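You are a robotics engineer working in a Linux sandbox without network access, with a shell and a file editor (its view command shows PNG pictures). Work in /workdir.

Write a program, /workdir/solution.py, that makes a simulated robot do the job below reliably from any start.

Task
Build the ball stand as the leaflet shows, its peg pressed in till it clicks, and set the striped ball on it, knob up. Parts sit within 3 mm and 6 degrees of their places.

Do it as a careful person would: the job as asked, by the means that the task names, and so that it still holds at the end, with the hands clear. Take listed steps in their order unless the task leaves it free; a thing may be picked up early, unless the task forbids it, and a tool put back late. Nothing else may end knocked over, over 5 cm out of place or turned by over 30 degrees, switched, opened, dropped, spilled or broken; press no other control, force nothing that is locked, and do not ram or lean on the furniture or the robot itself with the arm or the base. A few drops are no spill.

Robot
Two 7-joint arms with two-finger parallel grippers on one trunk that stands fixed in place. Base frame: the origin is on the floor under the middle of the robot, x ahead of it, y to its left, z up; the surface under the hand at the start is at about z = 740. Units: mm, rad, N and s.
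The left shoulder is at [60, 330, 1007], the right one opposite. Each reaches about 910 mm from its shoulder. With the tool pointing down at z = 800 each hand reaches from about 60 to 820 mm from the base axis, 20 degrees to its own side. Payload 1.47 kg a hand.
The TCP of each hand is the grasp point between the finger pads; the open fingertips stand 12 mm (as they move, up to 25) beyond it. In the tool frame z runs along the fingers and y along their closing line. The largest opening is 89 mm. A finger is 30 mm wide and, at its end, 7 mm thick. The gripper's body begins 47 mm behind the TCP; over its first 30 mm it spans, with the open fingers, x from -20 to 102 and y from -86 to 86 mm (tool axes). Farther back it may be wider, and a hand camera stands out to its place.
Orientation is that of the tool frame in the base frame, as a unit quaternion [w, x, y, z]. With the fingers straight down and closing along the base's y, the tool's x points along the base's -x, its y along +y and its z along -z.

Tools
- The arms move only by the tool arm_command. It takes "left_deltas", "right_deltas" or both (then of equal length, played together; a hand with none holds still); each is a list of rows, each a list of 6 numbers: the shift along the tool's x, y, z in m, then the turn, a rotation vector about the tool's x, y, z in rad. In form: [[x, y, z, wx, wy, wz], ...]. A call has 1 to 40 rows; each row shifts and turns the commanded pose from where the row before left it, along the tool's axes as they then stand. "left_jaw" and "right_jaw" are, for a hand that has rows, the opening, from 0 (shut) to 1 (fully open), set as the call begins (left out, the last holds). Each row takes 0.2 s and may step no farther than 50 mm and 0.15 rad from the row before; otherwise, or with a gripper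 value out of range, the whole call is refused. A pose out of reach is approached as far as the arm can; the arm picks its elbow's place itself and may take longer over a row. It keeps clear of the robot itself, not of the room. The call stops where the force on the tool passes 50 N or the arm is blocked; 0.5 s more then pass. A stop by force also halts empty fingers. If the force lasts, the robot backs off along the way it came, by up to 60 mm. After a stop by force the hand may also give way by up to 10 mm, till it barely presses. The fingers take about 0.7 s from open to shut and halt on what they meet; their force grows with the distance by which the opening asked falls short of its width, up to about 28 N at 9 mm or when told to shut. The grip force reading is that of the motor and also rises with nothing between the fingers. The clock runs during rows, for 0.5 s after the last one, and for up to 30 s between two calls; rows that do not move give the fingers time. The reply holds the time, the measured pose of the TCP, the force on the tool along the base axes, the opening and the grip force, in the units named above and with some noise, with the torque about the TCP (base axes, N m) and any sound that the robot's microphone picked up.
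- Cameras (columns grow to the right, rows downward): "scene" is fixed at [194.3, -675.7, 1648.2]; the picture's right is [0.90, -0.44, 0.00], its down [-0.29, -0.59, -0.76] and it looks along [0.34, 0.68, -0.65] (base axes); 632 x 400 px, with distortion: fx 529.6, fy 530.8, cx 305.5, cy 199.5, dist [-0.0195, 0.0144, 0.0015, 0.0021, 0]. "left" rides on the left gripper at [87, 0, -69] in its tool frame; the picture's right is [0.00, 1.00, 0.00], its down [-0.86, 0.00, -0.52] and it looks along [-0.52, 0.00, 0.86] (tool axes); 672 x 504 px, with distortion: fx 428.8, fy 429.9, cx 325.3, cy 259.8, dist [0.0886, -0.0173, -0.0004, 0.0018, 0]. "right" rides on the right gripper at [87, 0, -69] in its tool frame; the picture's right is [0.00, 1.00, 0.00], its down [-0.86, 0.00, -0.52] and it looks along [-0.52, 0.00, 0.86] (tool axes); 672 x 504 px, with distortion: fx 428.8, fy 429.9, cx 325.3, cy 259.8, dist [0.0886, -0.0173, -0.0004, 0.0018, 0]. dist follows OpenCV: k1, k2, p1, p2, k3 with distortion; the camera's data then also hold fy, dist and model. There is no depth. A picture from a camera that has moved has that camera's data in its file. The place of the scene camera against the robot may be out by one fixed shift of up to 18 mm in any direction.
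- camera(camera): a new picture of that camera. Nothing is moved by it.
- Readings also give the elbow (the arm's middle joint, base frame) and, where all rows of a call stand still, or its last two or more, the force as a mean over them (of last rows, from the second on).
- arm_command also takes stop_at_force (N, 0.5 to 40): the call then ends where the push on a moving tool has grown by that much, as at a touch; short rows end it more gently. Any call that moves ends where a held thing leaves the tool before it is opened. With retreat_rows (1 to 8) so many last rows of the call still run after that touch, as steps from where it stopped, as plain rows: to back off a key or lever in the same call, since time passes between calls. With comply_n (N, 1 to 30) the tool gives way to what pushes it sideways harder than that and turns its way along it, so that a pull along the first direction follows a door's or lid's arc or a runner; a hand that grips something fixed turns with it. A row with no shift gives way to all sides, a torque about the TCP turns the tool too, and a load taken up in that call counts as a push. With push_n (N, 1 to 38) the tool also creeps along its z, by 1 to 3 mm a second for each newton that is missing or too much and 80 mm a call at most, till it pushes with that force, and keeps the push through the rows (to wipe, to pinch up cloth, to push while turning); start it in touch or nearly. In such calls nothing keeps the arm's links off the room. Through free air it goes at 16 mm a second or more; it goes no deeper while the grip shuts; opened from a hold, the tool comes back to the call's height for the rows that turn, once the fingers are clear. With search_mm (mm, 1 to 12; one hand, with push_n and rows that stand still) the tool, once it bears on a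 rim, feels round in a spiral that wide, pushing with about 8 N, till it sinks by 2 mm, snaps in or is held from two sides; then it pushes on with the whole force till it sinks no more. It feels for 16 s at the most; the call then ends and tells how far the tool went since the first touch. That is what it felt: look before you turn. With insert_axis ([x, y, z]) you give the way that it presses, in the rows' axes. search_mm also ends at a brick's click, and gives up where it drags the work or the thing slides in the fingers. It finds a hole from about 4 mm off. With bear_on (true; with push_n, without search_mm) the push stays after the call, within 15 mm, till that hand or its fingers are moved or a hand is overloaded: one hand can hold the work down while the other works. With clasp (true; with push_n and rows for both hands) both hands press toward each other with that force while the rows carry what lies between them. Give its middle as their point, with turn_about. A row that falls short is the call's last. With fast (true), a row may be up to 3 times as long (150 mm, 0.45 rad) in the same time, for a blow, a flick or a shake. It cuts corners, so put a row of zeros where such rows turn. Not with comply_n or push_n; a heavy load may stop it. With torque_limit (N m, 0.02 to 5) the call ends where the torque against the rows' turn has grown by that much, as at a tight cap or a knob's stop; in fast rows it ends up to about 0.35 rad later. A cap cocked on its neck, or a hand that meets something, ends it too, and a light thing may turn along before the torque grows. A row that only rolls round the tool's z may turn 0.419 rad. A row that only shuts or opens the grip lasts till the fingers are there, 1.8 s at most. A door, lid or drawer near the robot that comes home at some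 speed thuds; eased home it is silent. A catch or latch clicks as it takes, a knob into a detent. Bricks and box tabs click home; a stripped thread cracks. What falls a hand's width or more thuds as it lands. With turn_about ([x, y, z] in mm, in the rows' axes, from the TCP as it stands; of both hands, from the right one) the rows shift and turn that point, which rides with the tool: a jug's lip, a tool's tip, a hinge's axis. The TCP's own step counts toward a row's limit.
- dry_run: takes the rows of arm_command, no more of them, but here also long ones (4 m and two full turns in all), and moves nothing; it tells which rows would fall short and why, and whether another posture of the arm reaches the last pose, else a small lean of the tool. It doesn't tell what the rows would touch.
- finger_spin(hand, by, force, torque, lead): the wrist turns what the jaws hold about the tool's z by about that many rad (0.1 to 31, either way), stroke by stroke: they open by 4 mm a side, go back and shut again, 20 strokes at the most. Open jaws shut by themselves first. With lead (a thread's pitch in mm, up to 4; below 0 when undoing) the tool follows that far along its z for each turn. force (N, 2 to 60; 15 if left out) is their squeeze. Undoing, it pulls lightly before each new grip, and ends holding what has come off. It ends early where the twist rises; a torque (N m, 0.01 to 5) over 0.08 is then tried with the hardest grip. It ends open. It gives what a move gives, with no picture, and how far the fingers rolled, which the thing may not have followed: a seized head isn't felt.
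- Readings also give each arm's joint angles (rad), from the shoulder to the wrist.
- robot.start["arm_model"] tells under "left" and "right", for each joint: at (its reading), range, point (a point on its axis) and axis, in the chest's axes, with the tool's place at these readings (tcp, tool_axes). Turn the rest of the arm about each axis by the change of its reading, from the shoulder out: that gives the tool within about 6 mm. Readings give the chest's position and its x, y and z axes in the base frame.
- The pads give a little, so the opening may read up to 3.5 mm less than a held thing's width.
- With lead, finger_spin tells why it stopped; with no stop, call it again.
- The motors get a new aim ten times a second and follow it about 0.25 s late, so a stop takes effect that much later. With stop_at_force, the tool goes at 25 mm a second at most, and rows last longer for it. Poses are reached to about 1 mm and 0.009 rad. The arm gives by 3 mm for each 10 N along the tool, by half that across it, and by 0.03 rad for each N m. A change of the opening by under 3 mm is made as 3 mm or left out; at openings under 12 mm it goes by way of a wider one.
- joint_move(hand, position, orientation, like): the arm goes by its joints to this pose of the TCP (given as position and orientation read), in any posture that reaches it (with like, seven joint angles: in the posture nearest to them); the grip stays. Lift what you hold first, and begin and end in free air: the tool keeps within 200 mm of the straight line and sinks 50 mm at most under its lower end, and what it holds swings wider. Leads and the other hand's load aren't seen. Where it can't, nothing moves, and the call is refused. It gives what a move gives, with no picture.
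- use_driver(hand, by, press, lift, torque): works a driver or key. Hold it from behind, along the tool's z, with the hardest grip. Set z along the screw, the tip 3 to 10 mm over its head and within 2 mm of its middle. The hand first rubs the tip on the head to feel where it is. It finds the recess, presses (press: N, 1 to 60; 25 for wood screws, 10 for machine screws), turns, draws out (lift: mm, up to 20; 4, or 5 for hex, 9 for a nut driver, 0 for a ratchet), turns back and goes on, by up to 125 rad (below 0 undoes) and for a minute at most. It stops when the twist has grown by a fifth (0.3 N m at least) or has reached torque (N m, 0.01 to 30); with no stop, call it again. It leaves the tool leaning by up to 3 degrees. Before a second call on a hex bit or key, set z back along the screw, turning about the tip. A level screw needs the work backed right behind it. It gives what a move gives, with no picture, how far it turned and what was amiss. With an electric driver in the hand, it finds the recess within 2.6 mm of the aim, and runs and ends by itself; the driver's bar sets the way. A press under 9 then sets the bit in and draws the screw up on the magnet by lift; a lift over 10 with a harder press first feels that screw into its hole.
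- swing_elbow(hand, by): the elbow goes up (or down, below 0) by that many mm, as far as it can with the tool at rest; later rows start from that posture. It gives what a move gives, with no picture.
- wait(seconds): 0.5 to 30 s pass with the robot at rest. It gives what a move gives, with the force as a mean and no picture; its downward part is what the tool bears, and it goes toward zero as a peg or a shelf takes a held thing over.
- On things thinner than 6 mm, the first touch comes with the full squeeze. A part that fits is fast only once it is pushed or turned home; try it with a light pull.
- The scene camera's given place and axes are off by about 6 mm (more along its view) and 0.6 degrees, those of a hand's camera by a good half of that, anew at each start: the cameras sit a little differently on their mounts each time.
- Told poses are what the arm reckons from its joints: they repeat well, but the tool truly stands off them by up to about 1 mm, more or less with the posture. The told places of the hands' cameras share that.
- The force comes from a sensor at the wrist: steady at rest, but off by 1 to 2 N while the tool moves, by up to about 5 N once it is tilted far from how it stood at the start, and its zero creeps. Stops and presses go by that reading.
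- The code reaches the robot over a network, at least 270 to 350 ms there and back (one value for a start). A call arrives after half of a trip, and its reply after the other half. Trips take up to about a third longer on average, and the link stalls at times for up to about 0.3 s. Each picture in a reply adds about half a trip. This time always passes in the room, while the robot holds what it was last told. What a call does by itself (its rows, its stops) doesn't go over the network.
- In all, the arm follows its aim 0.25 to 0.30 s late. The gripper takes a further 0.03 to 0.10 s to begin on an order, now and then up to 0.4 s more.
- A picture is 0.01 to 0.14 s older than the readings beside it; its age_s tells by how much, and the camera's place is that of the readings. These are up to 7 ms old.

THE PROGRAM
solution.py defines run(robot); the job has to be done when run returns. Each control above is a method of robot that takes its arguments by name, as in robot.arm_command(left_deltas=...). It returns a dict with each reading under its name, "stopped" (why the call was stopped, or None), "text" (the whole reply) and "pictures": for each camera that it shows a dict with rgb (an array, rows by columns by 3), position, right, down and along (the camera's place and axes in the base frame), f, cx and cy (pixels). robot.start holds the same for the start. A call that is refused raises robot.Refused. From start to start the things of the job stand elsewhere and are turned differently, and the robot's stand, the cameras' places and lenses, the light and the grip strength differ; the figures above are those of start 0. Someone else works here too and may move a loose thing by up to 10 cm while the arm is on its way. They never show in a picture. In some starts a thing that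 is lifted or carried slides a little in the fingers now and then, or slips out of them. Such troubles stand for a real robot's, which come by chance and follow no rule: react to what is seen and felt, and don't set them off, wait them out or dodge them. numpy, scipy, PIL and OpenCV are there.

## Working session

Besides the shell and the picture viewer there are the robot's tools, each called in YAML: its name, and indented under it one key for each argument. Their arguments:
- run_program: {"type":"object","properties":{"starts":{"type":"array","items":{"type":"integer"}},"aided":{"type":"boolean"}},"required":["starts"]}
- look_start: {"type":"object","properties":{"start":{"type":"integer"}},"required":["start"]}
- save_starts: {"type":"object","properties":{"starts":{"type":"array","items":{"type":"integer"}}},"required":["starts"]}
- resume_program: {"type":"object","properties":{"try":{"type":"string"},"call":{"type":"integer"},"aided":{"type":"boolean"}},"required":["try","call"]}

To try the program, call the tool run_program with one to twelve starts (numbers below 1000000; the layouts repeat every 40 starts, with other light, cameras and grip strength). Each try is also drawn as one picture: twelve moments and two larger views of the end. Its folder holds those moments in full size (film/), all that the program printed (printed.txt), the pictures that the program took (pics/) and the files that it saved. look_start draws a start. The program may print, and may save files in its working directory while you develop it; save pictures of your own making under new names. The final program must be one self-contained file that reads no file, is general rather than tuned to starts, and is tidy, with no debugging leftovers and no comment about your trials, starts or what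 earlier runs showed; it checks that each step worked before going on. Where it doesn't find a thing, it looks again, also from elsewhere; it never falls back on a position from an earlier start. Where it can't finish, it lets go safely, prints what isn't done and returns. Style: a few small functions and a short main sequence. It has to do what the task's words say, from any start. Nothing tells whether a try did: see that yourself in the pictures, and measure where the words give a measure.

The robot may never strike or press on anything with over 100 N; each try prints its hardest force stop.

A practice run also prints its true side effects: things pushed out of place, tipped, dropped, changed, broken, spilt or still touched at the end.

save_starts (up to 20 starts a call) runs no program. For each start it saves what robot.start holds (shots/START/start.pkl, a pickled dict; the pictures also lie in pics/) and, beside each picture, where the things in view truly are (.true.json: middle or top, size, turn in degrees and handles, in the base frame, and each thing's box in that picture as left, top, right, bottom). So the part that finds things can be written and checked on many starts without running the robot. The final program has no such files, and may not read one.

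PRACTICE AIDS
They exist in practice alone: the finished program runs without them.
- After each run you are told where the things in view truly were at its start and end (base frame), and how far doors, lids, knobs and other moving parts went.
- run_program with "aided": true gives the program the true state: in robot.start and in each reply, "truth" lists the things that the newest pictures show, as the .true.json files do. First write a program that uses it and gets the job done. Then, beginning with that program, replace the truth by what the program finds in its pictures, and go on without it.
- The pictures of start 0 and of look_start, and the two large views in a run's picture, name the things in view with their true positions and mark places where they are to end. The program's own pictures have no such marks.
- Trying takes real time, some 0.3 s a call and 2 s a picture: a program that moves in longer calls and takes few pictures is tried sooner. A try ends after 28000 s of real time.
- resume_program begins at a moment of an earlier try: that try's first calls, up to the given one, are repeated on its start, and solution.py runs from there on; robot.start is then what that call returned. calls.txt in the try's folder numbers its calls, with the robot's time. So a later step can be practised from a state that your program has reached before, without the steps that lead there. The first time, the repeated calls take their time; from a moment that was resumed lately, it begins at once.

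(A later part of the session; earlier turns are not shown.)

```bash
cd /workdir; cat dev/p4_arm.py dev/p5_plan.py
```

```text
# ---------------------------------------------------------------- arms

WIDEST = 88.8
HOME_JOINTS = [-0.38, -0.25, 0, 2.2, 0, 1.2, -0.38]


class Arm:
    def __init__(self, robot, name):
        self.robot, self.name = robot, name
        self.side = 1 if name == "left" else -1
        self.shoulder = np.array([60, 330 * self.side, 1007.0])
        self.home = tool_pose([430, 480 * self.side, 1030], 180)
        self.mount = self.offset = self.lead = np.eye(4)
        self.held = self.hold = None
        self.read(robot.start)

    def read(self, reply):
        self.reply = reply
        self.told = shift(*reply[self.name + "_position"])
        self.told[:3, :3] = Rotation.from_quat(np.roll(reply[self.name + "_orientation"], -1)).as_matrix()
        self.opening = reply[self.name + "_opening"]
        self.roll = np.degrees(reply[self.name + "_joint angles"][6])
        self.follow()
        if self.held and self.opening < 4:
            lost, self.held = self.held, None
            LOG('LOST', lost.kind, reply['text'])
            raise Trouble(f"the {lost.kind} slipped out of the fingers")
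        return reply

    def follow(self):
        self.pose = self.told @ self.offset
        if self.held:
            self.held.pose = self.pose @ self.hold

    def look(self):
        """Takes a picture, and from now on reckons the tool's pose as the camera's data do."""
        reply = self.robot.camera(camera=self.name); _recent.append(reply.get('truth') or [])
        data = reply["pictures"][self.name]
        picture = Picture(data, self)
        KEEP(picture, data)
        self.offset = inverse(self.told) @ picture.tool
        self.follow()
        return picture

    def route(self, *goals):
        """Poses a row apart through the goals. The wrist turns the way round that its joint allows."""
        def winding(pose, about):
            yaw, lean = yaw_and_lean(pose)
            middle = heading(pose[:3, 3] - self.shoulder) + 180 + about
            return np.r_[pose[:3, 3], middle + wrap(yaw - middle), lean]
        poses, last = [self.pose], winding(self.pose, 0.5 * self.side * self.roll)
        for goal in (winding(goal, 0) for goal in goals):
            step = goal - last
            count = int(max(np.linalg.norm(step[:3]) / 40, (np.radians(abs(step[3])) + np.linalg.norm(step[4:])) / 0.13))
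            poses += [tool_pose(p[:3], p[3], p[4:]) for p in np.linspace(last, goal, count + 2)[1:]]
            last = goal
        return poses

    def play(self, poses, opening=None, **options):
        """Moves through the poses and settles. Returns why the move was cut short, or None."""
        rows = rows_through([self.pose @ self.lead, *poses, poses[-1]])
        if opening is not None:
            options[self.name + "_jaw"] = float(np.clip(opening / WIDEST, 0, 1))
        stopped, self.lead = None, np.eye(4)
        while rows and not stopped:
            stopped = self.read(self.robot.arm_command(**{self.name + "_deltas": rows[:40]}, **options))["stopped"]
            rows = rows[40:]
        LOGCALL(self, poses[-1], opening, options)
        # The arm lands in small steps, so only a part of a small miss is made good by the next move.
        distance, degrees = apart(self.pose, poses[-1])
        kept = [0.6 * (distance < 2.5 and not stopped)] * 3 + [degrees < 0.7] * 3
        self.lead = twist(untwist(inverse(self.pose) @ poses[-1]) * kept)
        return stopped

    def go(self, *goals, **options):
        if self.play(self.route(*goals)[1:], **options):
            raise Trouble(f"the {self.name} hand was stopped on its way")

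    def grip(self, opening):
        self.play([self.pose @ self.lead] * 4, opening)

    def bear_down(self, goal, force):
        """Pushes straight down toward the goal, and again while that helps. Returns the height left."""
        heights = [np.inf, np.inf]
        while len(heights) < 4 or heights[-1] < heights[-2] - 1:
            steps = np.arange(self.pose[2, 3] - goal[2, 3] - 2, -8 - 0.7 * force, -2.0)
            self.play([raised(goal, height) for height in steps] or [goal], stop_at_force=force)
            heights.append(self.pose[2, 3] - goal[2, 3])
            if heights[-1] < 1.2:
                break
        return heights[-1]

    def reaches(self, *goals):
        poses = self.route(*goals)
        poses = poses[:-1:len(poses) // 38 + 1] + poses[-1:]
        reply = self.robot.dry_run(**{self.name + "_deltas": rows_through(poses)})
        if self.name + " hand would fall short" in reply: LOG('dry', reply['text'][:300])
        return self.name + " hand would fall short" not in reply

    def reset_posture(self):
        quaternion = np.roll(Rotation.from_matrix(self.home[:3, :3]).as_quat(), 1)
        with contextlib.suppress(self.robot.Refused):
            self.read(self.robot.joint_move(hand=self.name, position=self.home[:3, 3].tolist(),
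                                            orientation=quaternion.tolist(), like=HOME_JOINTS))
            self.lead = np.eye(4)

    def strain(self, poses):
        """How awkward each of the tool poses is for this arm; infinite where it is out of reach."""
        along = poses[..., :3, 2]
        wrist = poses[..., :3, 3] - 247 * along - self.shoulder
        depth = np.sum(wrist * along, axis=-1)
        across = np.linalg.norm(wrist - depth[..., None] * along, axis=-1)
        stretch = np.hypot(depth, across - 76)
        lean = np.degrees(np.arccos(np.clip(-along[..., 2], -1, 1)))
        camera = poses[..., :2, 0] + along[..., :2] * poses[..., 2:3, 0] / np.maximum(1 - along[..., 2:], 1e-6)
        outward = np.sum(camera * unit(poses[..., :2, 3] - self.shoulder[:2]), axis=-1)
        cost = (lean / 20) ** 2 + ramp(stretch, 560, 640) * 4 + ramp(outward, 0, -0.8) * 2
        return np.where((stretch < 640) & (stretch > 230) & (lean < 62) & (outward > -0.8), cost, np.inf)


def rows_through(poses):
    return [(untwist(inverse(a) @ b) * [1e-3, 1e-3, 1e-3, 1, 1, 1]).tolist() for a, b in zip(poses, poses[1:])]


@functools.cache
def gripper_points(opening):
    """Points on the surface of the fingers, the gripper with its camera and the wrist, in the tool frame."""
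    links = [(-10, 10, s * (opening / 2 + 15), s * (opening / 2 + 50), -90, -28) for s in (-1, 1)]
    body = [(-24, 24, -54, 54, -90, -45), (-39, 39, -54, 54, -150, -90), (-62, -33, -35, 35, -122, -78),
            (72, 112, -18, 18, -102, -56), (30, 95, -18, 18, -135, -95)]
    bulk = Shape(links + body, [(40, 44, -200, -150, 0, 0), (116, 120, -300, -210, 0, 0)], spacing=2.2)
    return np.r_[Shape(finger_boxes(opening), spacing=0.7).surface, bulk.surface]


# ---------------------------------------------------------------- grasps

@dataclass(eq=False)
class Grasp:
    pose: np.ndarray  # of the tool, in the thing's frame
    width: float
    cost: float
    seats: bool  # whether the part can be fitted to the stand in this grasp


# Where each kind can be pinched, the best first: a frame with y along the closing line, the width, how far the
# fingertips may pass that point, and a cost.
RAIL_PINCHES = [(shift(x, 0, 12) @ turn(X, a), width, 8, cost + a / 90) for x, cost in ((30, 0), (64, 3))
                for a, width in ((0, 20), (90, 24))]
PINCHES = {
    "lower rail": RAIL_PINCHES,
    "cross rail": RAIL_PINCHES,
    "peg": [(shift(z=28), 16, 7, 0)],
    "post": [(shift(z=62), 18, 12, 0), (shift(z=62) @ turn(Z, 90), 18, 12, 1)],
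    "top ring": [(turn(Z, a) @ shift(0, 50, 5), 34.3, 3.5, cost) for a, cost in ((45, 0), (15, 3), (75, 3))],
    "ball": [(shift(z=63), 17.6, 10, 0)],
}
FOLDS = {"lower rail": 2, "cross rail": 2, "peg": 24, "post": 2, "top ring": 4, "ball": 24}
SLACK = 16  # how much wider than a thing the fingers are opened round it
HOVER = 80  # how far the tool stands back for a look


def alike(kind, poses):
    """All the poses that look the same as the given ones."""
    return np.array([pose @ turn(Z, 360 * i / FOLDS[kind]) for pose in poses for i in range(FOLDS[kind])])


def shows_the_joint(kind, pose):
    """Whether the camera, in this grasp, sees where the part meets the stand."""
    slant = angle(pose[:3, 2], -Z)
    if kind == "peg":
        return 25 < slant < 45 and pose[2, 0] < 0
    return slant < 21 and (kind != "cross rail" or inverse(pose)[0, 3] > 0) or kind in ("lower rail", "ball")


@functools.cache
def grasps(kind):
    """The grasps at which the gripper itself stays clear of the thing."""
    found = []
    for frame, width, deepest, cost in PINCHES[kind]:
        points = gripper_points(round(width + 7))[::3]
        for pitch, flip, side, share in itertools.product(range(0, 360, 10), (0, 180), (0, -9, 9), (1, 0.7, 0.4, 0.15)):
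            pose = frame @ turn(Y, pitch) @ turn(Z, flip) @ shift(side, 0, share * deepest - fingertip(width))
            if nearness(apply(pose, points), [(SHAPES[kind], np.eye(4))], 3).min() > 1:
                seats = cost == 0 and shows_the_joint(kind, pose)
                found.append(Grasp(pose, width, cost + abs(side) / 6 + 4 * (1 - share), seats))
    return found


def room(poses, points, obstacles, limit=15.0):
    """The least gap between the points, carried through the poses, and the obstacles."""
    gap = limit
    for pose in poses:
        gap = min(gap, nearness(apply(pose, points), obstacles, limit).min())
        if gap < 2:
            break
    return gap


def crowding(tool, opening, obstacles):
    """A cost for how narrowly the gripper gets to the pose and away; infinite if it does not."""
    points = gripper_points(round(opening))
    if apply(tool, points)[:, 2].min() < TABLE + 1.2:
        return np.inf
    gap = room([tool, *(move(tool, d) for d in (25, 50, HOVER) for move in (backed, raised))], points, obstacles)
    return np.inf if gap < 2 else 12 / gap - 0.8


def stations(arm, poses, choices):
    """The tool's pose and a first cost for each pose of a thing (rows) and each grasp (columns)."""
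    tools = poses[:, None] @ np.array([grasp.pose for grasp in choices])
    tip = np.array([fingertip(grasp.width) for grasp in choices])
    half = np.array([grasp.width + SLACK for grasp in choices]) / 2 + 7
    up = tools[..., 2, :]
    lowest = up[..., 3] + tip * up[..., 2] - 15 * np.abs(up[..., 0]) - half * np.abs(up[..., 1])
    return tools, np.where(lowest > TABLE + 1.2, arm.strain(tools), np.inf)


@dataclass(eq=False)
class Target:
    poses: list  # any of which will do
    base: list = ()  # the things that will carry the part, if not the table
    entry: float = 0  # how far above its place the part first meets them
    final: bool = False


@dataclass(eq=False)
class Move:
    thing: Thing
    target: Target
    arm: Arm
    grasp: Grasp
    pick: np.ndarray  # poses of the thing
    place: np.ndarray


def moves(arms, thing, target, obstacles):
    """Yields ways to take the thing to the target in one grasp, the best first.

    The costly check for collisions is made only for the candidate that is best so far.
    """
    choices = [grasp for grasp in grasps(thing.kind) if grasp.seats or not target.final]
    ends = alike(thing.kind, [thing.pose]), alike(thing.kind, target.poses)
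    tables = [[np.concatenate(column, axis=1) for column in zip(*(stations(arm, poses, choices) for arm in arms))]
              for poses in ends]
    base = np.tile([grasp.cost for grasp in choices], len(arms))
    total = base + sum(cost.min(axis=0) for _, cost in tables)
    checked = set()
    while np.isfinite(total.min()) and len(checked) < 1500:
        column = total.argmin()
        grasp, rows = choices[column % len(choices)], [cost[:, column].argmin() for _, cost in tables]
        end = next((end for end in (0, 1) if (end, rows[end], column) not in checked), None)
        if end is None:
            COST[0] = total[column]
            yield Move(thing, target, arms[column // len(choices)], grasp, ends[0][rows[0]], ends[1][rows[1]])
            base += 3 * (np.abs(total - total[column]) < 1.5)
            base[column] = np.inf
            total = base + sum(cost.min(axis=0) for _, cost in tables)
        else:
            tools, cost = tables[end]
            checked.add((end, rows[end], column))
            cost[rows[end], column] += crowding(tools[rows[end], column], grasp.width + SLACK, obstacles)
            total[column] = base[column] + sum(cost[:, column].min() for _, cost in tables)


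def within_reach(move):
    start, end = move.pick @ move.grasp.pose, move.place @ move.grasp.pose
    return move.arm.reaches(raised(backed(start, HOVER), 40), start, raised(start, 100), raised(end, 100), end,
                            backed(end, HOVER))
```

```bash
cd /workdir; cat dev/p6_job.py
```

```text
# ---------------------------------------------------------------- the work cell

class Cell:
    """The two arms and what is known of the things on the table."""

    def __init__(self, robot):
        self.arms = [Arm(robot, name) for name in ("left", "right")]
        self.things = []
        self.stand = []  # the parts that sit in their places
        self.calibrated = False

    def of(self, kind):
        return [thing for thing in self.things if thing.kind == kind]

    def obstacles(self, *but):
        return [thing.solid for thing in self.things if thing not in but]


def travel(cell, arm, goal, **options):
    """Goes up, across at a height that clears everything, and down to the goal."""
    points = gripper_points(round(max(arm.opening, 50)))[::4]
    if arm.held:
        points = np.r_[points, apply(arm.hold, arm.held.shape.surface)]
    for level in range(880, 1160, 20):
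        ends = [raised(pose, max(level - pose[2, 3], 0)) for pose in (arm.pose, goal)]
        crossing = arm.route(*ends)[len(arm.route(ends[0])) - 1:]
        lowest = min(apply(pose, points)[:, 2].min() for pose in crossing)
        if lowest > TABLE + 130 and room(crossing, points, cell.obstacles(arm.held), 20) >= 20:
            break
    arm.go(*ends, goal, **options)


def park(cell, arm):
    if apart(arm.pose, arm.home)[0] > 5:
        travel(cell, arm, arm.home, opening=WIDEST)
        arm.reset_posture()


# The left camera's places, with the tool's yaw and pitch; the right one's are their mirror images.
VIEWS = [((480, 340, 1140), 180, 31), ((720, 340, 1140), 180, 31), ((700, 220, 1140), 215, 40),
         ((720, 70, 1140), 180, 31), ((480, 70, 1140), 180, 31), ((400, 170, 1090), 20, 0),
         ((590, 30, 1050), 90, 0), ((620, 400, 1050), 270, 0)]


def photograph(cell, aside):
    pictures = []
    for arm in cell.arms:
        park(cell, arm)
    for arm in cell.arms:
        for (x, y, z), yaw, pitch in VIEWS:
            facing = turn(Z, yaw * arm.side) @ turn(Y, pitch + 180)
            eye = np.array([x - aside / 2, (y + aside) * arm.side, z])
            arm.go(shift(*(eye - apply(facing, CAMERA[:3, 3]))) @ facing)
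            pictures.append(arm.look())
        park(cell, arm)
    return pictures


def still_there(cell, thing, pictures):
    """Fits a thing anew. One that the stand holds fast is only moved if it is plainly elsewhere."""
    fast = thing in cell.stand and thing.kind in HELD_FAST
    score = (recheck if fast else refit)(thing, pictures, cell.things)
    LOG('still', thing.kind, float(score), VS(thing))
    return score > 0.47


def recognise(cell, pictures):
    """Brings what is known of the things up to date with the pictures."""
    if cell.stand:
        fit(cell.stand, pictures, cell.things, ON_TABLE, (12, 6, 3, 2))
    cell.things = [thing for thing in cell.things if thing.kind == "leaflet" or still_there(cell, thing, pictures)]
    cell.stand, found = [part for part in cell.stand if part in cell.things], []
    for kind in missing(cell.things):
        thing = find(kind, pictures, cell.things + found, any_rest=cell.calibrated)
        found += [thing] if thing else []
    cell.things += found
    parts = [thing for thing in found if thing.kind not in ("ball", "leaflet")]
    if not cell.calibrated and len(parts) > 3:
        calibrate(cell.arms, parts, pictures, cell.things)
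        cell.calibrated = True
        for arm in cell.arms: LOG('mount', untwist(arm.mount) * [1, 1, 1, 57.3, 57.3, 57.3])
    settle_doubts(found, pictures, cell.things)
    doubtful = [thing for thing in found if refit(thing, pictures, cell.things) < 0.5 and thing.kind != "leaflet"]
    cell.things = [thing for thing in cell.things if thing not in doubtful]
    for t in cell.things: LOG('THING', t.kind, P(t.pose), 'new' if t in found else '', VS(t))
    for p in pictures: SNAP(p, cell.things, 'survey', bool(missing(cell.things)) or len(_pics) > 20)


def survey(cell):
    """Looks over the whole table, and again from elsewhere if something is missing."""
    pictures = []
    for aside in (0, 60):
        pictures += photograph(cell, aside)
        recognise(cell, pictures)
        if not missing(cell.things):
            return
    lacking = [kind for kind in missing(cell.things) if kind in PINCHES]
    if lacking:
        raise Trouble("not found: " + ", ".join(lacking))


# ---------------------------------------------------------------- the leaflet's steps

HELD_FAST = ("peg", "post", "top ring")
PEG_TRAVEL = 9  # from where the peg first sticks to its click
ENTRY = {"cross rail": 12, "peg": 10, "post": 24, "top ring": 10, "ball": 0}


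def free_spots(cell, thing):
    """A few roomy places for the thing, within easy reach of both arms."""
    grid = np.stack(np.meshgrid(np.arange(380, 660, 10.0), np.arange(-330, 331, 10.0)), -1).reshape(-1, 2)
    gap = np.min([nearness(np.c_[grid, np.full(len(grid), TABLE + z)], cell.obstacles(thing), 200) for z in (5, 50)], axis=0)
    cost = np.maximum(thing.shape.radius + 70 - gap, 0) / 10 + np.linalg.norm(grid - [450, 0], axis=1) / 100
    for _ in range(3):
        spot = grid[cost.argmin()]
        cost[np.linalg.norm(grid - spot, axis=1) < 70] = np.inf
        yield spot


def ring_place(posts):
    pins = np.array([apply(post.pose, 74 * Z) for post in posts])
    spokes = (pins - pins.mean(axis=0)) @ [1, 1j, 0]
    return shift(*pins.mean(axis=0)) @ turn(Z, np.angle(np.sum(spokes ** 4), deg=True) / 4)


def nest(ring):
    """Where the upright ball sits in a ring."""
    bore, _, _, top, _, _ = ring.shape.turned[0]
    return shift(*apply(ring.pose, (top + np.sqrt(SHAPES["ball"].sphere ** 2 - bore ** 2)) * Z))


def steps(cell):
    """The leaflet's steps after the first: the kind of part, its place and the things that carry it."""
    (lower,), (cross,), (ring,), posts = (cell.of(kind) for kind in ("lower rail", "cross rail", "top ring", "post"))
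    yield "cross rail", lower.pose @ turn(Z, 90), [lower]
    yield "peg", raised(cross.pose, 5), [cross]
    for rail, side in itertools.product((lower, cross), (1, -1)):
        yield "post", rail.pose @ shift(side * NECK), [rail]
    yield "top ring", ring_place(posts), posts
    yield "ball", nest(ring), [ring]


def sits(thing, place, distance=2.5, degrees=4):
    """Whether the thing is at the place, in any of the turns that look alike."""
    spin = wrap(heading((inverse(place) @ thing.pose)[:3, 0]) * FOLDS[thing.kind]) / FOLDS[thing.kind]
    point = thing.shape.middle * (thing.kind != "ball")
    return (np.linalg.norm(apply(thing.pose, point) - apply(place, point)) < distance
            and angle(thing.pose[:3, 2], place[:3, 2]) < degrees and abs(spin) < 2 * degrees)


def take_stock(cell):
    """Notes which parts sit in the stand, and returns the steps that are still to do."""
    cell.stand, to_do = [rail for rail in cell.of("lower rail") if tilt(rail.pose) < 4], []
    for kind, place, base in steps(cell):
        part = next((part for part in cell.of(kind) if sits(part, place)), None)
        if part and all(thing in cell.stand for thing in base):
            part.pose = place if kind in HELD_FAST else part.pose
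            cell.stand.append(part)
        else:
            to_do.append((kind, place, base))
    return to_do


# ---------------------------------------------------------------- choosing the next move

def lying_on(cell, thing):
    """The loose parts that the thing would meet if it were lifted."""
    def meets(other):
        outside = thing.surface[nearness(thing.surface, [other.solid], 1) > -2]
        return nearness(outside + np.arange(6, 130, 8)[:, None, None] * Z, [other.solid], 1).min(initial=1) < -2
    return [other for other in cell.things if other.kind in PINCHES and other is not thing and meets(other)]


def in_the_way(cell, part):
    """The loose parts that lie on this one or keep the gripper from it, the likeliest first."""
    def frees(thing):
        return any(moves(cell.arms, part, Target([part.pose]), cell.obstacles(part, thing)))
    near = {thing: np.linalg.norm(thing.middle - part.middle) for thing in cell.things
            if thing.kind in PINCHES and thing is not part}
    return lying_on(cell, part) or sorted((t for t in near if near[t] < 220), key=lambda t: (not frees(t), near[t]))


def stopovers(cell, thing):
    """Targets at which the thing can be let go for a while: for the ball a ring first, then the table."""
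    if thing.kind == "ball":
        rings = [ring for ring in cell.stand if ring.kind == "top ring"] + cell.of("cork ring")
        for slant, ring in itertools.product(range(0, 81, 20), rings):
            yield Target([nest(ring) @ turn(Z, yaw) @ turn(Y, slant) for yaw in range(0, 360 if slant else 1, 30)], [ring])
    for rest, spot in itertools.product(RESTS[thing.kind], list(free_spots(cell, thing))):
        poses = [on_table(*spot, yaw) @ rest for yaw in range(0, 360, 45)]
        yield Target([pose for pose in poses
                      if nearness(apply(pose, thing.shape.surface), cell.obstacles(thing)).min() > 8])


def narrowed(target, test):
    return Target([pose for pose in target.poses if test(pose)], target.base)


def options(cell, kind, target):
    """Things and targets that would further a step, the most direct first."""
    stand = cell.stand if kind != "lower rail" else []
    parts = [part for part in cell.of(kind) if part not in stand]
    intruders = [thing for thing in lying_on(cell, Thing(kind, target.poses[0])) if thing not in [*parts, *target.base]]
    intruders = [thing for thing in intruders if thing not in stand or thing.pose[2, 3] > TABLE + 30]
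    free = [part for part in parts if not intruders and not lying_on(cell, part)]
    for part in free:
        yield part, target
    for part in free:
        def leads_on(pose):
            return any(moves(cell.arms, Thing(kind, pose), target, cell.obstacles(part)))
        for stopover in stopovers(cell, part):
            if stopover.poses and any(moves(cell.arms, part, stopover, cell.obstacles(part))):
                yield part, narrowed(stopover, leads_on)
    for part in free:
        for stopover in stopovers(cell, part):
            yield part, narrowed(stopover, lambda pose: tilt(pose) < tilt(part.pose) - 20)
    for thing in intruders or [thing for part in parts for thing in in_the_way(cell, part) if thing not in stand]:
        for stopover in stopovers(cell, thing) if not lying_on(cell, thing) else []:
            yield thing, narrowed(stopover, lambda pose: np.linalg.norm((pose - thing.pose)[:3, 3]) > 50)


def plan(cell, kind, target):
    for thing, goal in options(cell, kind, target):
        for move in itertools.islice(moves(cell.arms, thing, goal, cell.obstacles(thing)), 6 if goal.poses else 0):
            LOGMOVE(move)
            if within_reach(move):
                return move
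    return None


# ---------------------------------------------------------------- handling

NUDGES = [(0, 0), (0, 0), (0.9, 0), (-0.9, 0), (0, 0.7), (0, -0.7)]  # along the tool's x and y, try by try


def track(cell, group, picture, leeway, reaches=(12, 6, 3, 2), least=0.3):
    """Follows things in a near picture, unless it shows too little of them."""
    before = [t.pose for t in group]; score = -1.0
    if sum(len(edges[0]) for _, _, edges in sightings(group, [picture], cell.things)) > 40:
        score = fit(group, [picture], cell.things, leeway, reaches)
        LOG('track', [t.kind for t in group], float(score), D(before[0], group[0].pose), VS(group[0]))
        if score < least:
            SNAP(picture, cell.things, 'not there')
            raise Trouble(f"the {group[0].kind} is not where it was")


def take(cell, move):
    arm, thing, grasp = move.arm, move.thing, move.grasp
    thing.pose, leeway = move.pick, FREE if thing.kind == "ball" else ON_TABLE
    travel(cell, arm, backed(thing.pose @ grasp.pose, HOVER), opening=grasp.width + SLACK)
    picture = arm.look()
    track(cell, [thing], picture, leeway, least=0.45)
    SNAP(picture, cell.things, 'hover')
    move.pick = thing.pose
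    for distance in (45, 6, 0):
        arm.go(backed(thing.pose @ grasp.pose, distance), stop_at_force=8)
    picture = arm.look()
    track(cell, [thing], picture, leeway, (6, 3, 2))
    SNAP(picture, cell.things, 'before')
    if apart(arm.pose, thing.pose @ grasp.pose)[0] > 4:
        raise Trouble(f"the fingers did not get round the {thing.kind}")
    arm.grip(0)
    if abs(arm.opening - grasp.width) > 3.5:
        raise Trouble(f"the fingers did not close on the {thing.kind}")
    picture = arm.look()
    miss = untwist(inverse(arm.pose) @ thing.pose @ grasp.pose)
    thing.pose = arm.pose @ twist(miss * [1, 0, 1, 0, 1, 0]) @ inverse(grasp.pose)
    track(cell, [thing], picture, leeway if thing.kind in ("ball", "top ring") else SLIDING, (6, 3, 2), 0)
    SNAP(picture, cell.things, 'gripped')
    arm.held, arm.hold = thing, inverse(arm.pose) @ thing.pose
    LOG('hold', untwist(arm.hold @ grasp.pose) * [1, 1, 1, 57.3, 57.3, 57.3])
    arm.go(raised(arm.pose, 30))


def take_aim(cell, move, least_slide):
    """Looks how the part sits in the fingers by now, and where the things are that will carry it."""
    arm, thing, base = move.arm, move.thing, move.target.base
    picture = arm.look()
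    leeway, least_slide = (FREE, 0) if thing.kind == "top ring" else (BETWEEN_PADS, least_slide)
    score = adopt(thing, thing.pose, [picture], cell.things, leeway, arm.pose @ shift(z=15), least_slide)
    arm.hold = inverse(arm.pose) @ thing.pose
    LOG('held', float(score), VS(thing))
    if score < 0.35:
        SNAP(picture, cell.things, 'slid')
        raise Trouble(f"the {thing.kind} has slid in the fingers")
    if base:
        track(cell, cell.stand if base[0] in cell.stand else base, picture, ON_TABLE)
    if base and "rail" in base[0].kind:
        track(cell, base, picture, ON_TABLE, (3, 2), 0)
    SNAP(picture, cell.things, 'aim')


def deliver(cell, move):
    """Carries the part to its target and lowers it until it is home, with new aim if it sticks.
    Returns its place."""
    arm, target = move.arm, move.target
    anchor = target.base[0] if target.base else Thing("table", np.eye(4))
    relative = inverse(anchor.pose) @ move.place

    def tool(height, nudge=(0, 0)):
        return raised(anchor.pose @ relative @ inverse(arm.hold), height) @ shift(*nudge)
    travel(cell, arm, tool(target.entry + 45))
    take_aim(cell, move, 1.5)
    for attempt, nudge in enumerate(NUDGES):
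        arm.go(tool(target.entry + 10), stop_at_force=15)
        take_aim(cell, move, 0 if attempt else 1.5)
        for height in (6, 2.5):
            arm.go(tool(target.entry + height, nudge))
        left = arm.bear_down(tool(0, nudge), 10 if target.entry else 4)
        LOG('SEAT', move.thing.kind, attempt, float(left), D(tool(0), arm.pose))
        if abs(left) < 2.2:
            return anchor.pose @ relative
        arm.go(raised(arm.pose, target.entry + 8 - left))
    raise Trouble(f"the {move.thing.kind} does not go into its place")


def put_back(cell, move):
    arm, tool = move.arm, move.pick @ inverse(move.arm.hold)
    with contextlib.suppress(Trouble):
        travel(cell, arm, raised(tool, 25))
    if arm.held:
        arm.play(arm.route(raised(arm.pose, TABLE - 8 - move.thing.surface[:, 2].min()))[1:], stop_at_force=4)
    if apart(arm.pose, tool)[0] < 4:
        move.thing.pose = move.pick


def release(move):
    move.arm.held = None
    move.arm.grip(move.grasp.width + SLACK)
    move.arm.go(backed(move.arm.pose, HOVER))


def transfer(cell, move):
    """Takes a thing to its target and sees that it stays there. After a setback, the hand is left empty."""
    thing = move.thing
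    cell.stand = [part for part in cell.stand if part is not thing]
    try:
        take(cell, move)
        place = deliver(cell, move)
    except Trouble as e:
        LOG('TROUBLE', e)
        move.grasp.cost += 1
        if move.arm.held:
            put_back(cell, move)
        raise
    finally:
        release(move)
    picture, thing.pose = move.arm.look(), place
    if move.target.final and move.target.base:
        cell.stand.append(thing)
        track(cell, cell.stand, picture, ON_TABLE)
    stays = still_there(cell, thing, [picture]) and sits(thing, place, 6, 10)
    LOG('RESULT', thing.kind, D(place, thing.pose), VS(thing))
    SNAP(picture, cell.things, 'after')
    if not stays:
        raise Trouble(f"the {thing.kind} did not stay where it was put")
    park(cell, move.arm)


def press_peg(cell, peg, cross):
    """Presses the peg home with the shut fingers."""
    def tool(yaw, height):
        return tool_pose(apply(cross.pose, (5 + peg.shape.high[2] + fingertip(0) + height) * Z), yaw)
    arm, yaw = min(itertools.product(cell.arms, range(0, 360, 30)), key=lambda way:
                   way[0].strain(tool(way[1], 0)) + crowding(tool(way[1], 0), 0, cell.obstacles(peg)))
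    travel(cell, arm, tool(yaw, 60), opening=0)
    picture = arm.look()
    track(cell, [*cell.stand, peg], picture, ON_TABLE)
    arm.go(tool(yaw, 20), stop_at_force=15)
    left = arm.bear_down(tool(yaw, 0), 28)
    LOG('PRESS', float(left))
    peg.pose = raised(cross.pose, 5 + left * (abs(left) > 1.5))
    arm.go(raised(arm.pose, 60))
    picture = arm.look()
    track(cell, [*cell.stand, peg], picture, ON_TABLE)
    SNAP(picture, cell.things, 'pressed')
    park(cell, arm)
    if abs(left) > 1.5:
        raise Trouble("the peg did not click home")


def swing_knob(cell, ball):
    """Pushes the knob of a tipped ball round toward the nearer arm with the shut fingers."""
    centre, facing = ball.pose[:3, 3], heading(ball.pose[:3, 2])
    arm = min(cell.arms, key=lambda arm: np.linalg.norm(arm.shoulder - centre))
    sweep = np.clip(wrap(heading(arm.shoulder - centre) - facing), -70, 70)
    angles = facing + np.linspace(-28, abs(sweep) - 12, 15) * np.sign(sweep)
    obstacles = cell.obstacles(ball) + [(SHAPES["sphere"], ball.pose)]

    def arc(flip, bearing, lean):
        lean = np.radians(lean) * turn(Z, bearing)[:3, 0]
        return np.array([backed(tool_pose(apply(on_table(*centre[:2], a), np.array([70, 0, 11])), a + flip, lean),
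                                fingertip(0)) for a in angles])
    arcs = sorted(itertools.starmap(arc, itertools.product((0, 180), range(0, 360, 15), range(0, 50, 5))),
                  key=lambda poses: arm.strain(poses).max())
    for poses in arcs:
        if all(arm.strain(pose) + crowding(pose, 0, obstacles) < np.inf for pose in poses[::2]):
            LOG('SWING', facing, sweep, P(poses[0]), P(poses[-1]))
            travel(cell, arm, backed(poses[0], HOVER), opening=0)
            SNAP(arm.look(), cell.things, 'swing')
            arm.go(poses[0], stop_at_force=8)
            arm.play(list(poses), stop_at_force=8)
            arm.go(backed(arm.pose, HOVER))
            return


# ---------------------------------------------------------------- the job

def advance(cell, kind, target):
    """Makes one move that brings a part of this kind nearer to its target."""
    move, (ball,) = plan(cell, kind, target), cell.of("ball")
    if move:
        return transfer(cell, move)
    if tilt(ball.pose) > 100:
        swing_knob(cell, ball)
    raise Trouble(f"no grasp brings the {kind} to its place as things lie")


def build(cell):
    """Does the first step that is not done, until none is left."""
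    (lower,), (peg,) = cell.of("lower rail"), cell.of("peg")
    for _ in range(30):
        to_do, site = take_stock(cell), next(free_spots(cell, lower))
        if not to_do:
            return
        kind, place, base = to_do[0]
        if not cell.stand or kind == "cross rail" and np.linalg.norm(lower.pose[:2, 3] - site) > 25:
            advance(cell, "lower rail", Target([on_table(*site, yaw) for yaw in (45, -45)], final=True))
        elif kind == "peg" and sits(peg, raised(place, PEG_TRAVEL), PEG_TRAVEL, 15):
            press_peg(cell, peg, base[0])
        else:
            advance(cell, kind, Target([raised(place, PEG_TRAVEL * (kind == "peg"))], base, ENTRY[kind], final=True))


def run(robot):
    cell, problem = Cell(robot), None
    for _ in range(10):
        try:
            survey(cell)
            if not take_stock(cell):
                print("The stand is built and the ball sits on it.")
                return
            build(cell)
            problem = "the last check is still to be made"
        except (Trouble, robot.Refused) as trouble:
            problem = trouble
            LOG('TROUBLE', trouble)
            print(f"Setback: {trouble}.")
    with contextlib.suppress(Trouble, robot.Refused):
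        for arm in cell.arms:
            park(cell, arm)
    print(f"Not finished: {problem}.")
```

```bash
cd /workdir; cat dev/p2_vision.py dev/p3_detect.py; cat dev/t7.py
```

```text
# ---------------------------------------------------------------- pictures

class Picture:
    """A hand camera's picture, with its colours referred to the grey of the table."""

    def __init__(self, data, arm):
        self.arm, self.fingers = arm, Shape(finger_boxes(arm.opening))
        self.told = shift(*data["position"])
        self.told[:3, :3] = Rotation.from_matrix(np.c_[data["right"], data["down"], data["along"]]).as_matrix()
        self.tool = self.told @ inverse(CAMERA)
        self.focal = np.array([data["f"], data.get("fy", data["f"])])
        self.centre = np.array([data["cx"], data["cy"]]) - 0.5
        self.lens = data.get("dist", np.zeros(5))
        self.sway = np.eye(4)
        rgb = cv2.GaussianBlur(np.asarray(data["rgb"], np.float32), (0, 0), 0.6)
        self.size = np.array(rgb.shape[1::-1])
        self.rgb = rgb / table_grey(rgb)
        red, green, blue = np.moveaxis(np.log(cv2.GaussianBlur(self.rgb, (0, 0), 0.8) + 0.1), -1, 0)
        self.maps = {"wood": ramp(red - blue, 0.12, 0.26) * ramp(red - green, 0.95, 0.75),
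                     "red": ramp(red - green, 0.65, 0.9), "blue": ramp(blue - red, 0.35, 0.6)}
        stripes = cv2.medianBlur(self.maps["red"] + self.maps["blue"], 5)
        self.maps["paper"] = np.maximum.reduce([ramp(green, 0.4, 0.55), self.maps["wood"], stripes])
        self.maps["striped"] = np.minimum(stripes, cv2.dilate(cv2.medianBlur(self.maps["red"], 5), np.ones((71, 71))))

    @property
    def pose(self):
        return self.told @ self.arm.mount @ self.sway

    def project(self, points):
        """Pixels of the points, and which of them lie in the picture."""
        local = (points - self.pose[:3, 3]) @ self.pose[:3, :3]
        x, y = np.moveaxis(np.clip(local[..., :2] / np.maximum(local[..., 2:], 1), -1.5, 1.5), -1, 0)
        k1, k2, p1, p2, k3 = self.lens
        r = x * x + y * y
        gain = 1 + r * (k1 + r * (k2 + r * k3))
        pixels = self.centre + self.focal * np.stack([x * gain + 2 * p1 * x * y + p2 * (r + 2 * x * x),
                                                      y * gain + p1 * (r + 2 * y * y) + 2 * p2 * x * y], -1)
        return pixels, (local[..., 2] > 20) & (r < 1.5) & ((pixels > 3) & (pixels < self.size - 4)).all(axis=-1)

    def covered(self, things, margin):
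        """The pixels that the fingers or the things cover, widened by a margin."""
        mask = np.zeros(self.size[::-1], np.uint8)
        for shape, pose in [(self.fingers, self.tool), *solids(things)]:
            for piece in shape.pieces:
                pixels, seen = self.project(apply(pose, piece))
                if seen.any():
                    cv2.fillConvexPoly(mask, cv2.convexHull(np.round(pixels).astype(np.int32)), 1)
        return cv2.dilate(mask, cv2.getStructuringElement(cv2.MORPH_ELLIPSE, (2 * margin + 1,) * 2))

    def hidden(self, points, thing, scene):
        """Which points of the thing are out of sight."""
        eye = self.pose[:3, 3]
        toward, length = unit(eye - points)[:, None], np.linalg.norm(eye - points, axis=1)[:, None]
        steps, near = np.r_[0.7, 1.5, 2.5, 4, 6:60:3, 60:200:6], np.arange(70, 150, 4.0)
        ray = points[:, None] + steps[:, None] * toward
        own = nearness(ray[:, :26], solids([thing]), 1) < -0.1
        others = (nearness(ray, solids(scene, thing), 2) < 0.6) & (steps < length - 15) & (steps > 1)
        fingers = (nearness(eye - near[:, None] * toward, [(self.fingers, self.tool)], 4) < 2.5) & (near < length)
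        return own.any(axis=1) | others.any(axis=1) | fingers.any(axis=1)


def table_grey(rgb):
    """The median colour of the pixels that look most like the table."""
    pixels = rgb[:330:4, ::4].reshape(-1, 3) + 1
    tint = np.log(pixels[:, 0] / pixels[:, 2])
    return np.median(pixels[np.abs(tint - np.percentile(tint, 25)) < 0.1], axis=0)


def ramp(values, zero, one):
    return np.clip((values - zero) / (one - zero), 0, 1)


def sample(image, pixels):
    flat = pixels.reshape(-1, 2).astype(np.float32)
    padded = np.pad(flat, ((0, 512 - len(flat) % 512), (0, 0))).reshape(-1, 512, 2)
    values = cv2.remap(image, padded, None, cv2.INTER_LINEAR, borderMode=cv2.BORDER_REPLICATE)
    return values.reshape(-1, *image.shape[2:])[:len(flat)].reshape(*pixels.shape[:-1], *image.shape[2:])


# ---------------------------------------------------------------- fitting models to edges

def visible_edges(picture, thing, scene):
    """Points on the thing's edges that the picture shows, and their tangents, in the thing's frame."""
    points, tangents, inset = thing.shape.outline(apply(inverse(thing.pose), picture.pose[:3, 3]))
    keep = picture.project(apply(thing.pose, points))[1]
    if keep.any():
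        keep[keep] = ~picture.hidden(apply(thing.pose, points[keep]), thing, scene)
    return (points + inset)[keep], tangents[keep]


def sightings(group, pictures, scene):
    """Each picture and thing that it shows, with the visible edges."""
    scene = [*group, *(thing for thing in scene if thing not in group)]
    found = [(picture, thing, visible_edges(picture, thing, scene)) for picture in pictures for thing in group]
    return [entry for entry in found if len(entry[2][0]) > 5]


def match_edges(picture, pose, edges, reach):
    """Looks across each edge, reach pixels to either side, for the picture's edge.

    Returns the points, the change of their pixels across the edge for each mm, the offsets found and their weights.
    """
    points = apply(pose, edges[0])
    pixels = picture.project(points)[0]
    jacobian = np.stack([picture.project(points + 0.1 * axis)[0] - pixels for axis in (X, Y, Z)], -1) / 0.1
    along = unit(np.einsum("nij,nj->ni", jacobian, edges[1] @ pose[:3, :3].T))
    across = np.c_[-along[:, 1], along[:, 0]]
    offsets = np.arange(-reach - 1.5, reach + 1.6, 0.5)
    line = pixels[:, None] + offsets[:, None] * across[:, None]
    profile = sum(sample(picture.rgb, line + t * along[:, None]) for t in (-1, 0, 1)) / 3
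    change = (profile[:, 3:] - profile[:, :-3]) / 1.5
    offsets = offsets[:-3] + 0.75
    slope = np.sqrt(change.mean(axis=2) ** 2 + 3 * (change[..., 0] - change[..., 2]) ** 2)
    left, mid, right = slope[:, :-2], slope[:, 1:-1], slope[:, 2:]
    merit = np.sqrt(mid) * ((mid >= left) & (mid > right)) * np.exp(-(offsets[1:-1] / reach) ** 2)
    best = np.arange(len(points)), merit.argmax(axis=1)
    bend = np.maximum(2 * mid[best] - left[best] - right[best], 1e-6)
    offset = offsets[1:-1][best[1]] + 0.25 * np.clip((right[best] - left[best]) / bend, -1, 1)
    weight = ramp(mid[best], 0.025, 0.15) * (merit[best] > 0)
    return points, np.einsum("ni,nij->nj", across, jacobian), offset, weight


def sensitivity(frame, points, gradients):
    """The change of the pixels for a small twist of the points in the given frame."""
    local, gradients = apply(inverse(frame), points), gradients @ frame[:3, :3]
    return np.c_[gradients, np.cross(local, gradients)]


def trust(offset, weight, reach):
    return weight / (1 + (offset / (0.3 * reach)) ** 2)


# How far a thing may be off, along (mm) and about (rad) three axes.
ON_TABLE = np.array([10, 10, 0.01, 1e-4, 1e-4, 0.3])
SLIDING = np.array([10, 10, 0.01, 1e-4, 1e-4, 1e-4])
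BETWEEN_PADS = np.array([10, 0.02, 10, 2e-4, 0.3, 2e-4])
ADRIFT = np.array([10, 10, 10, 1e-4, 1e-4, 1e-4])
FREE = np.array([10, 10, 10, 0.3, 0.3, 0.3])


def fit(group, pictures, scene, leeway=ON_TABLE, reaches=(8, 4, 2), frame=None):
    """Moves the things, as one body, onto their edges. The leeway is meant in the frame's axes."""
    frame = shift(*group[0].middle) if frame is None else frame
    local, total = [inverse(frame) @ thing.pose for thing in group], np.zeros(6)
    spin = np.r_[0, 0, 0, local[0][:3, 2]] * all(thing.kind in ROUND for thing in group)
    stiffness = np.diag(leeway ** -2.0) + 1e8 * np.outer(spin, spin)
    for reach in reaches:
        seen = sightings(group, pictures, scene)
        for _ in range(3):
            normal, pull = stiffness, -stiffness @ total
            for picture, thing, edges in seen:
                points, gradients, offset, weight = match_edges(picture, thing.pose, edges, reach)
                rows = sensitivity(frame, points, gradients)
                weighted = rows.T * trust(offset, weight, reach)
                normal, pull = normal + weighted @ rows, pull + weighted @ offset
            total = total + np.linalg.solve(normal, pull)
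            for thing, pose in zip(group, local):
                thing.pose = frame @ twist(total) @ pose
    return agreement(seen)


def agreement(seen, tolerance=1.5):
    """The share of the edges in sight that the pictures confirm; one half if there are none."""
    hits = count = 0
    for picture, thing, edges in seen:
        offset, weight = match_edges(picture, thing.pose, edges, 2 * tolerance)[2:]
        hits, count = hits + np.sum(np.sqrt(weight) * np.exp(-(offset / tolerance) ** 4)), count + len(offset)
    return (hits + 4) / (count + 8)


def adopt(thing, pose, pictures, scene, leeway, frame=None, least=1.5, gain=0.04):
    """Fits the thing from another pose and keeps the result if it is clearly elsewhere and agrees clearly better.
    Returns the agreement."""
    trial, before = Thing(thing.kind, pose), agreement(sightings([thing], pictures, scene))
    after = fit([trial], pictures, [other for other in scene if other is not thing], leeway, (12, 6, 3, 2), frame)
    LOG('adopt', thing.kind, float(before), float(after), float(np.linalg.norm(trial.surface - thing.surface, axis=1).max()), D(thing.pose, trial.pose))
    if after < before + gain or np.linalg.norm(trial.surface - thing.surface, axis=1).max() < least:
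        return before
    thing.pose = trial.pose
    return after


def solids(things, *but):
    return [(thing.shape, thing.pose) for thing in things if thing not in but]


def calibrate(arms, things, pictures, scene):
    """Finds how the cameras truly sit on the hands, from things on the table seen from many sides."""
    blocks = [*arms, *things, *pictures]
    leeway = np.concatenate([[3, 3, 3, 0.008, 0.008, 0.008]] * len(arms) + [ON_TABLE] * len(things)
                            + [[0.2, 0.2, 0.2, 3e-4, 3e-4, 3e-4]] * len(pictures))
    total = np.zeros(len(leeway))
    total[:6 * len(arms)] = np.concatenate([untwist(arm.mount) for arm in arms])
    starts = {thing: (shift(*thing.middle), thing.pose) for thing in things}
    for reach in (12, 8, 4, 2):
        seen = sightings(things, pictures, scene)
        for _ in range(3):
            normal, pull = np.diag(1 / leeway ** 2), -total / leeway ** 2
            for picture, thing, edges in seen:
                points, gradients, offset, weight = match_edges(picture, thing.pose, edges, reach)
                by_camera = -sensitivity(picture.pose, points, gradients)
                rows = np.c_[by_camera, sensitivity(starts[thing][0], points, gradients), by_camera]
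                index = np.concatenate([6 * blocks.index(b) + np.arange(6) for b in (picture.arm, thing, picture)])
                weighted = rows.T * trust(offset, weight * (points[:, 2] > TABLE + 2), reach)
                normal[np.ix_(index, index)] += weighted @ rows
                pull[index] += weighted @ offset
            total += np.linalg.solve(normal, pull)
            steps = dict(zip(blocks, map(twist, total.reshape(-1, 6))))
            for arm in arms:
                arm.mount = steps[arm]
            for thing, (frame, pose) in starts.items():
                thing.pose = frame @ steps[thing] @ inverse(frame) @ pose
            for picture in pictures:
                picture.sway = steps[picture]


# ---------------------------------------------------------------- finding things

CELL = 2.5
PLAN = np.stack(np.meshgrid(np.arange(270, 980, CELL), np.arange(-530, 530, CELL), indexing="ij"), -1)

# What stands on the table, in the order in which it is sought, each thing hiding its pixels from the later ones.
INVENTORY = ["leaflet", "ball", "top ring", "lower rail", "cross rail", "block", "cork ring",
             "post", "post", "post", "post", "peg"]
COLOURS = {"leaflet": "paper", "sphere": "striped"}
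# What a thing's outline from above leaves open, so that its edges have to tell.
DOUBTS = {kind: [turn(Z, a) for a in angles] for kind, angles in
          {"top ring": range(0, 90, 10), "post": range(0, 180, 30), "peg": (0, 180, 30, -30), "block": (0, 45)}.items()}
DOUBTS["sphere"] = [shift(x, y) for x in (0, -13, 13) for y in (0, -13, 13)]


def layer(pictures, masks, colour, height):
    """For a level plane above the table, the share of the pictures that show the colour at each of its points."""
    points = np.dstack([PLAN, np.full(PLAN.shape[:2], TABLE + height)]).astype(np.float32)
    total = count = 0
    for picture, mask in zip(pictures, masks):
        pixels, seen = picture.project(points)
        seen = seen & (sample(mask, pixels) == 0)
        total, count = total + seen * sample(picture.maps[colour], pixels), count + seen
    return (total / (count + 0.7)).astype(np.float32)


def likely_places(kind, rest, pictures, masks, count=3):
    """The places and turns at which a section through the resting thing best matches the pictures."""
    thing = Thing(kind, rest)
    height = {"leaflet": 10, "sphere": 65, "peg": thing.middle[2]}.get(kind, min(thing.surface[:, 2].max() - 2, 70))
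    evidence = layer(pictures, masks, COLOURS.get(kind, "wood"), height)
    span = np.arange(-1.0 * int(thing.shape.radius / CELL + 6), int(thing.shape.radius / CELL + 6) + 1) * CELL
    patch = np.stack(np.meshgrid(span, span, [height], indexing="ij"), -1)[:, :, 0]
    step = int(400 / np.abs(thing.surface[:, :2]).max())
    yaws = {"leaflet": range(-45, 46, 3), "sphere": [0], "top ring": [0], "cork ring": [0]}.get(kind, range(0, 360, step))
    scores = []
    for yaw in yaws:
        gap = nearness(apply(turn(Z, -yaw), patch), [thing.solid], 12)
        inside, around = gap < 0, (gap > 3) & (gap < 11)
        kernel = inside / inside.sum() - around / around.sum()
        scores.append(cv2.filter2D(evidence, -1, kernel.astype(np.float32), borderType=cv2.BORDER_CONSTANT))
    best, which, places = np.max(scores, axis=0), np.argmax(scores, axis=0), []
    least = max(0.6 * best.max(), 0.08)
    while len(places) < count and best.max() > least:
        peak = np.unravel_index(best.argmax(), best.shape)
        places.append(on_table(*PLAN[peak], yaws[which[peak]]))
        best[np.linalg.norm(PLAN - PLAN[peak], axis=-1) < 25] = 0
    return places


def best_views(thing, pictures, scene, count):
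    """The pictures that show the most of the thing, from the nearest."""
    def worth(sighting):
        return -len(sighting[2][0]) / np.linalg.norm(sighting[0].pose[:3, 3] - thing.middle)
    return [picture for picture, _, _ in sorted(sightings([thing], pictures, scene), key=worth)[:count]]


def try_out(kind, pose, views, scene):
    """Fits a thing in each view alone, which needs no calibration. Returns its score and the best fit."""
    trials = [Thing(kind, pose) for _ in views]
    leeway, reaches = ADRIFT if kind == "sphere" else ON_TABLE, (20, 8, 3) if kind in COLOURS else (9, 3)
    scores = [fit([trial], [view], scene, leeway, reaches) for trial, view in zip(trials, views)]
    return sum(scores) / max(len(scores), 2), trials[np.argmax(scores)]


def find(kind, pictures, scene, any_rest=False):
    """The thing of this kind that best fits what the scene does not yet explain, or None."""
    if kind == "ball":
        sphere = find("sphere", pictures, scene)
        return sphere and oriented(sphere, pictures, scene)
    masks = [picture.covered(scene, 5) for picture in pictures]
    results = []
    for rest in RESTS[kind] if any_rest else RESTS[kind][:1]:
        for place in likely_places(kind, rest, pictures, masks):
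            views = best_views(Thing(kind, place @ rest), pictures, scene, 4)
            if views:
                results += [try_out(kind, place @ doubt @ rest, views, scene) for doubt in DOUBTS.get(kind, [np.eye(4)])]
    results = [(score, thing) for score, thing in results if nearness(thing.surface, solids(scene), 1).min() > -7]
    LOG('find', kind, [(round(float(s), 2), t.middle.round().tolist()) for s, t in sorted(results, key=lambda r: -r[0])[:4]])
    score, thing = max(results, key=lambda result: result[0], default=(0, None))
    return thing if score > 0.38 else None


def oriented(sphere, pictures, scene):
    """The ball in this sphere: its axis is that of the three red and three blue stripes, with the knob at one end."""
    centre, normals = sphere.pose[:3, 3], directions(1500)
    points, total, count = centre + sphere.shape.sphere * normals, np.zeros(1500), np.full(1500, 0.3)
    for picture in pictures:
        pixels, seen = picture.project(points)
        seen &= np.sum(normals * unit(picture.pose[:3, 3] - points), axis=1) > 0.3
        if seen.any():
            seen[seen] = ~picture.hidden(points[seen], sphere, scene)
            total += seen * (sample(picture.maps["red"], pixels) - sample(picture.maps["blue"], pixels))
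            count += seen

    def stripiness(pose):
        local = normals @ pose[:3, :3]
        return abs(np.sum(total / count * np.exp(3j * np.arctan2(local[:, 1], local[:, 0]))))
    pose = max((twist(np.r_[centre, swing(Z, axis)]) for axis in directions(3000)[1500:]), key=stripiness)
    trials = [Thing("ball", p) for p in (pose, pose @ turn(X, 180)) if apply(p, 70 * Z)[2] > TABLE]
    scores = [fit([trial], pictures, scene, FREE, (8, 4, 2)) for trial in trials]
    LOG('ball axis', scores, [t.pose[:3, 2] for t in trials])
    return trials[np.argmax(scores)]


def missing(things):
    kinds = list(INVENTORY)
    for thing in things:
        kinds.remove(thing.kind)
    return kinds


def refit(thing, pictures, scene):
    """Fits a known thing anew, also at another height or tilt if need be. Returns the agreement."""
    score = fit([thing], pictures, scene, FREE if thing.kind == "ball" else ON_TABLE, (12, 6, 3, 2))
    return score if thing.kind in ("ball", "leaflet") else recheck(thing, pictures, scene)


def recheck(thing, pictures, scene):
    return adopt(thing, thing.pose, pictures, scene, FREE, least=2.5, gain=0.1)


def settle_doubts(things, pictures, scene):
    """Tells which way the posts' slots run and which rail has its notch up."""
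    rails = [thing for thing in things if "rail" in thing.kind]
    for thing in things:
        if thing.kind == "post" or thing in rails:
            adopt(thing, thing.pose @ (RAIL_RESTS[2] if thing in rails else turn(Z, 90)), pictures, scene, ON_TABLE)
    if len(rails) == 2 and all(tilt(rail.pose) > 170 for rail in rails):
        rails[0].pose, rails[1].pose = rails[1].pose @ RAIL_RESTS[2], rails[0].pose @ RAIL_RESTS[2]
import sys
__name__='x'
exec(open('/workdir/dev/sim.py').read())
cell=Cell(R(13)); cell.things=[Thing(k,p) for k,p in pickle.load(open('/workdir/v/things13.pkl','rb'))]
ball=cell.of('ball')[0]; arm=cell.arms[1]
centre, facing = ball.pose[:3, 3], heading(ball.pose[:3, 2])
obstacles = cell.obstacles(ball) + [(SHAPES["sphere"], ball.pose)]
for r in (70,76):
 for a in facing+np.array([28,20,0,-30,-58]):
  ok=[]
  for flip,bearing,lean in itertools.product(range(0,360,15),range(0,360,15),range(0,50,5)):
    T=backed(tool_pose(apply(on_table(*centre[:2], a), np.array([r, 0, 11])), a + flip, np.radians(lean) * turn(Z, bearing)[:3, 0]),fingertip(0))
    s=arm.strain(T)
    if s<np.inf and (flip%180<=45 or flip%180>=135) and crowding(T,0,obstacles)<np.inf: ok.append((round(float(s),1),flip,bearing,lean))
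  print(r,round(a),len(ok),sorted(ok)[:6])
```

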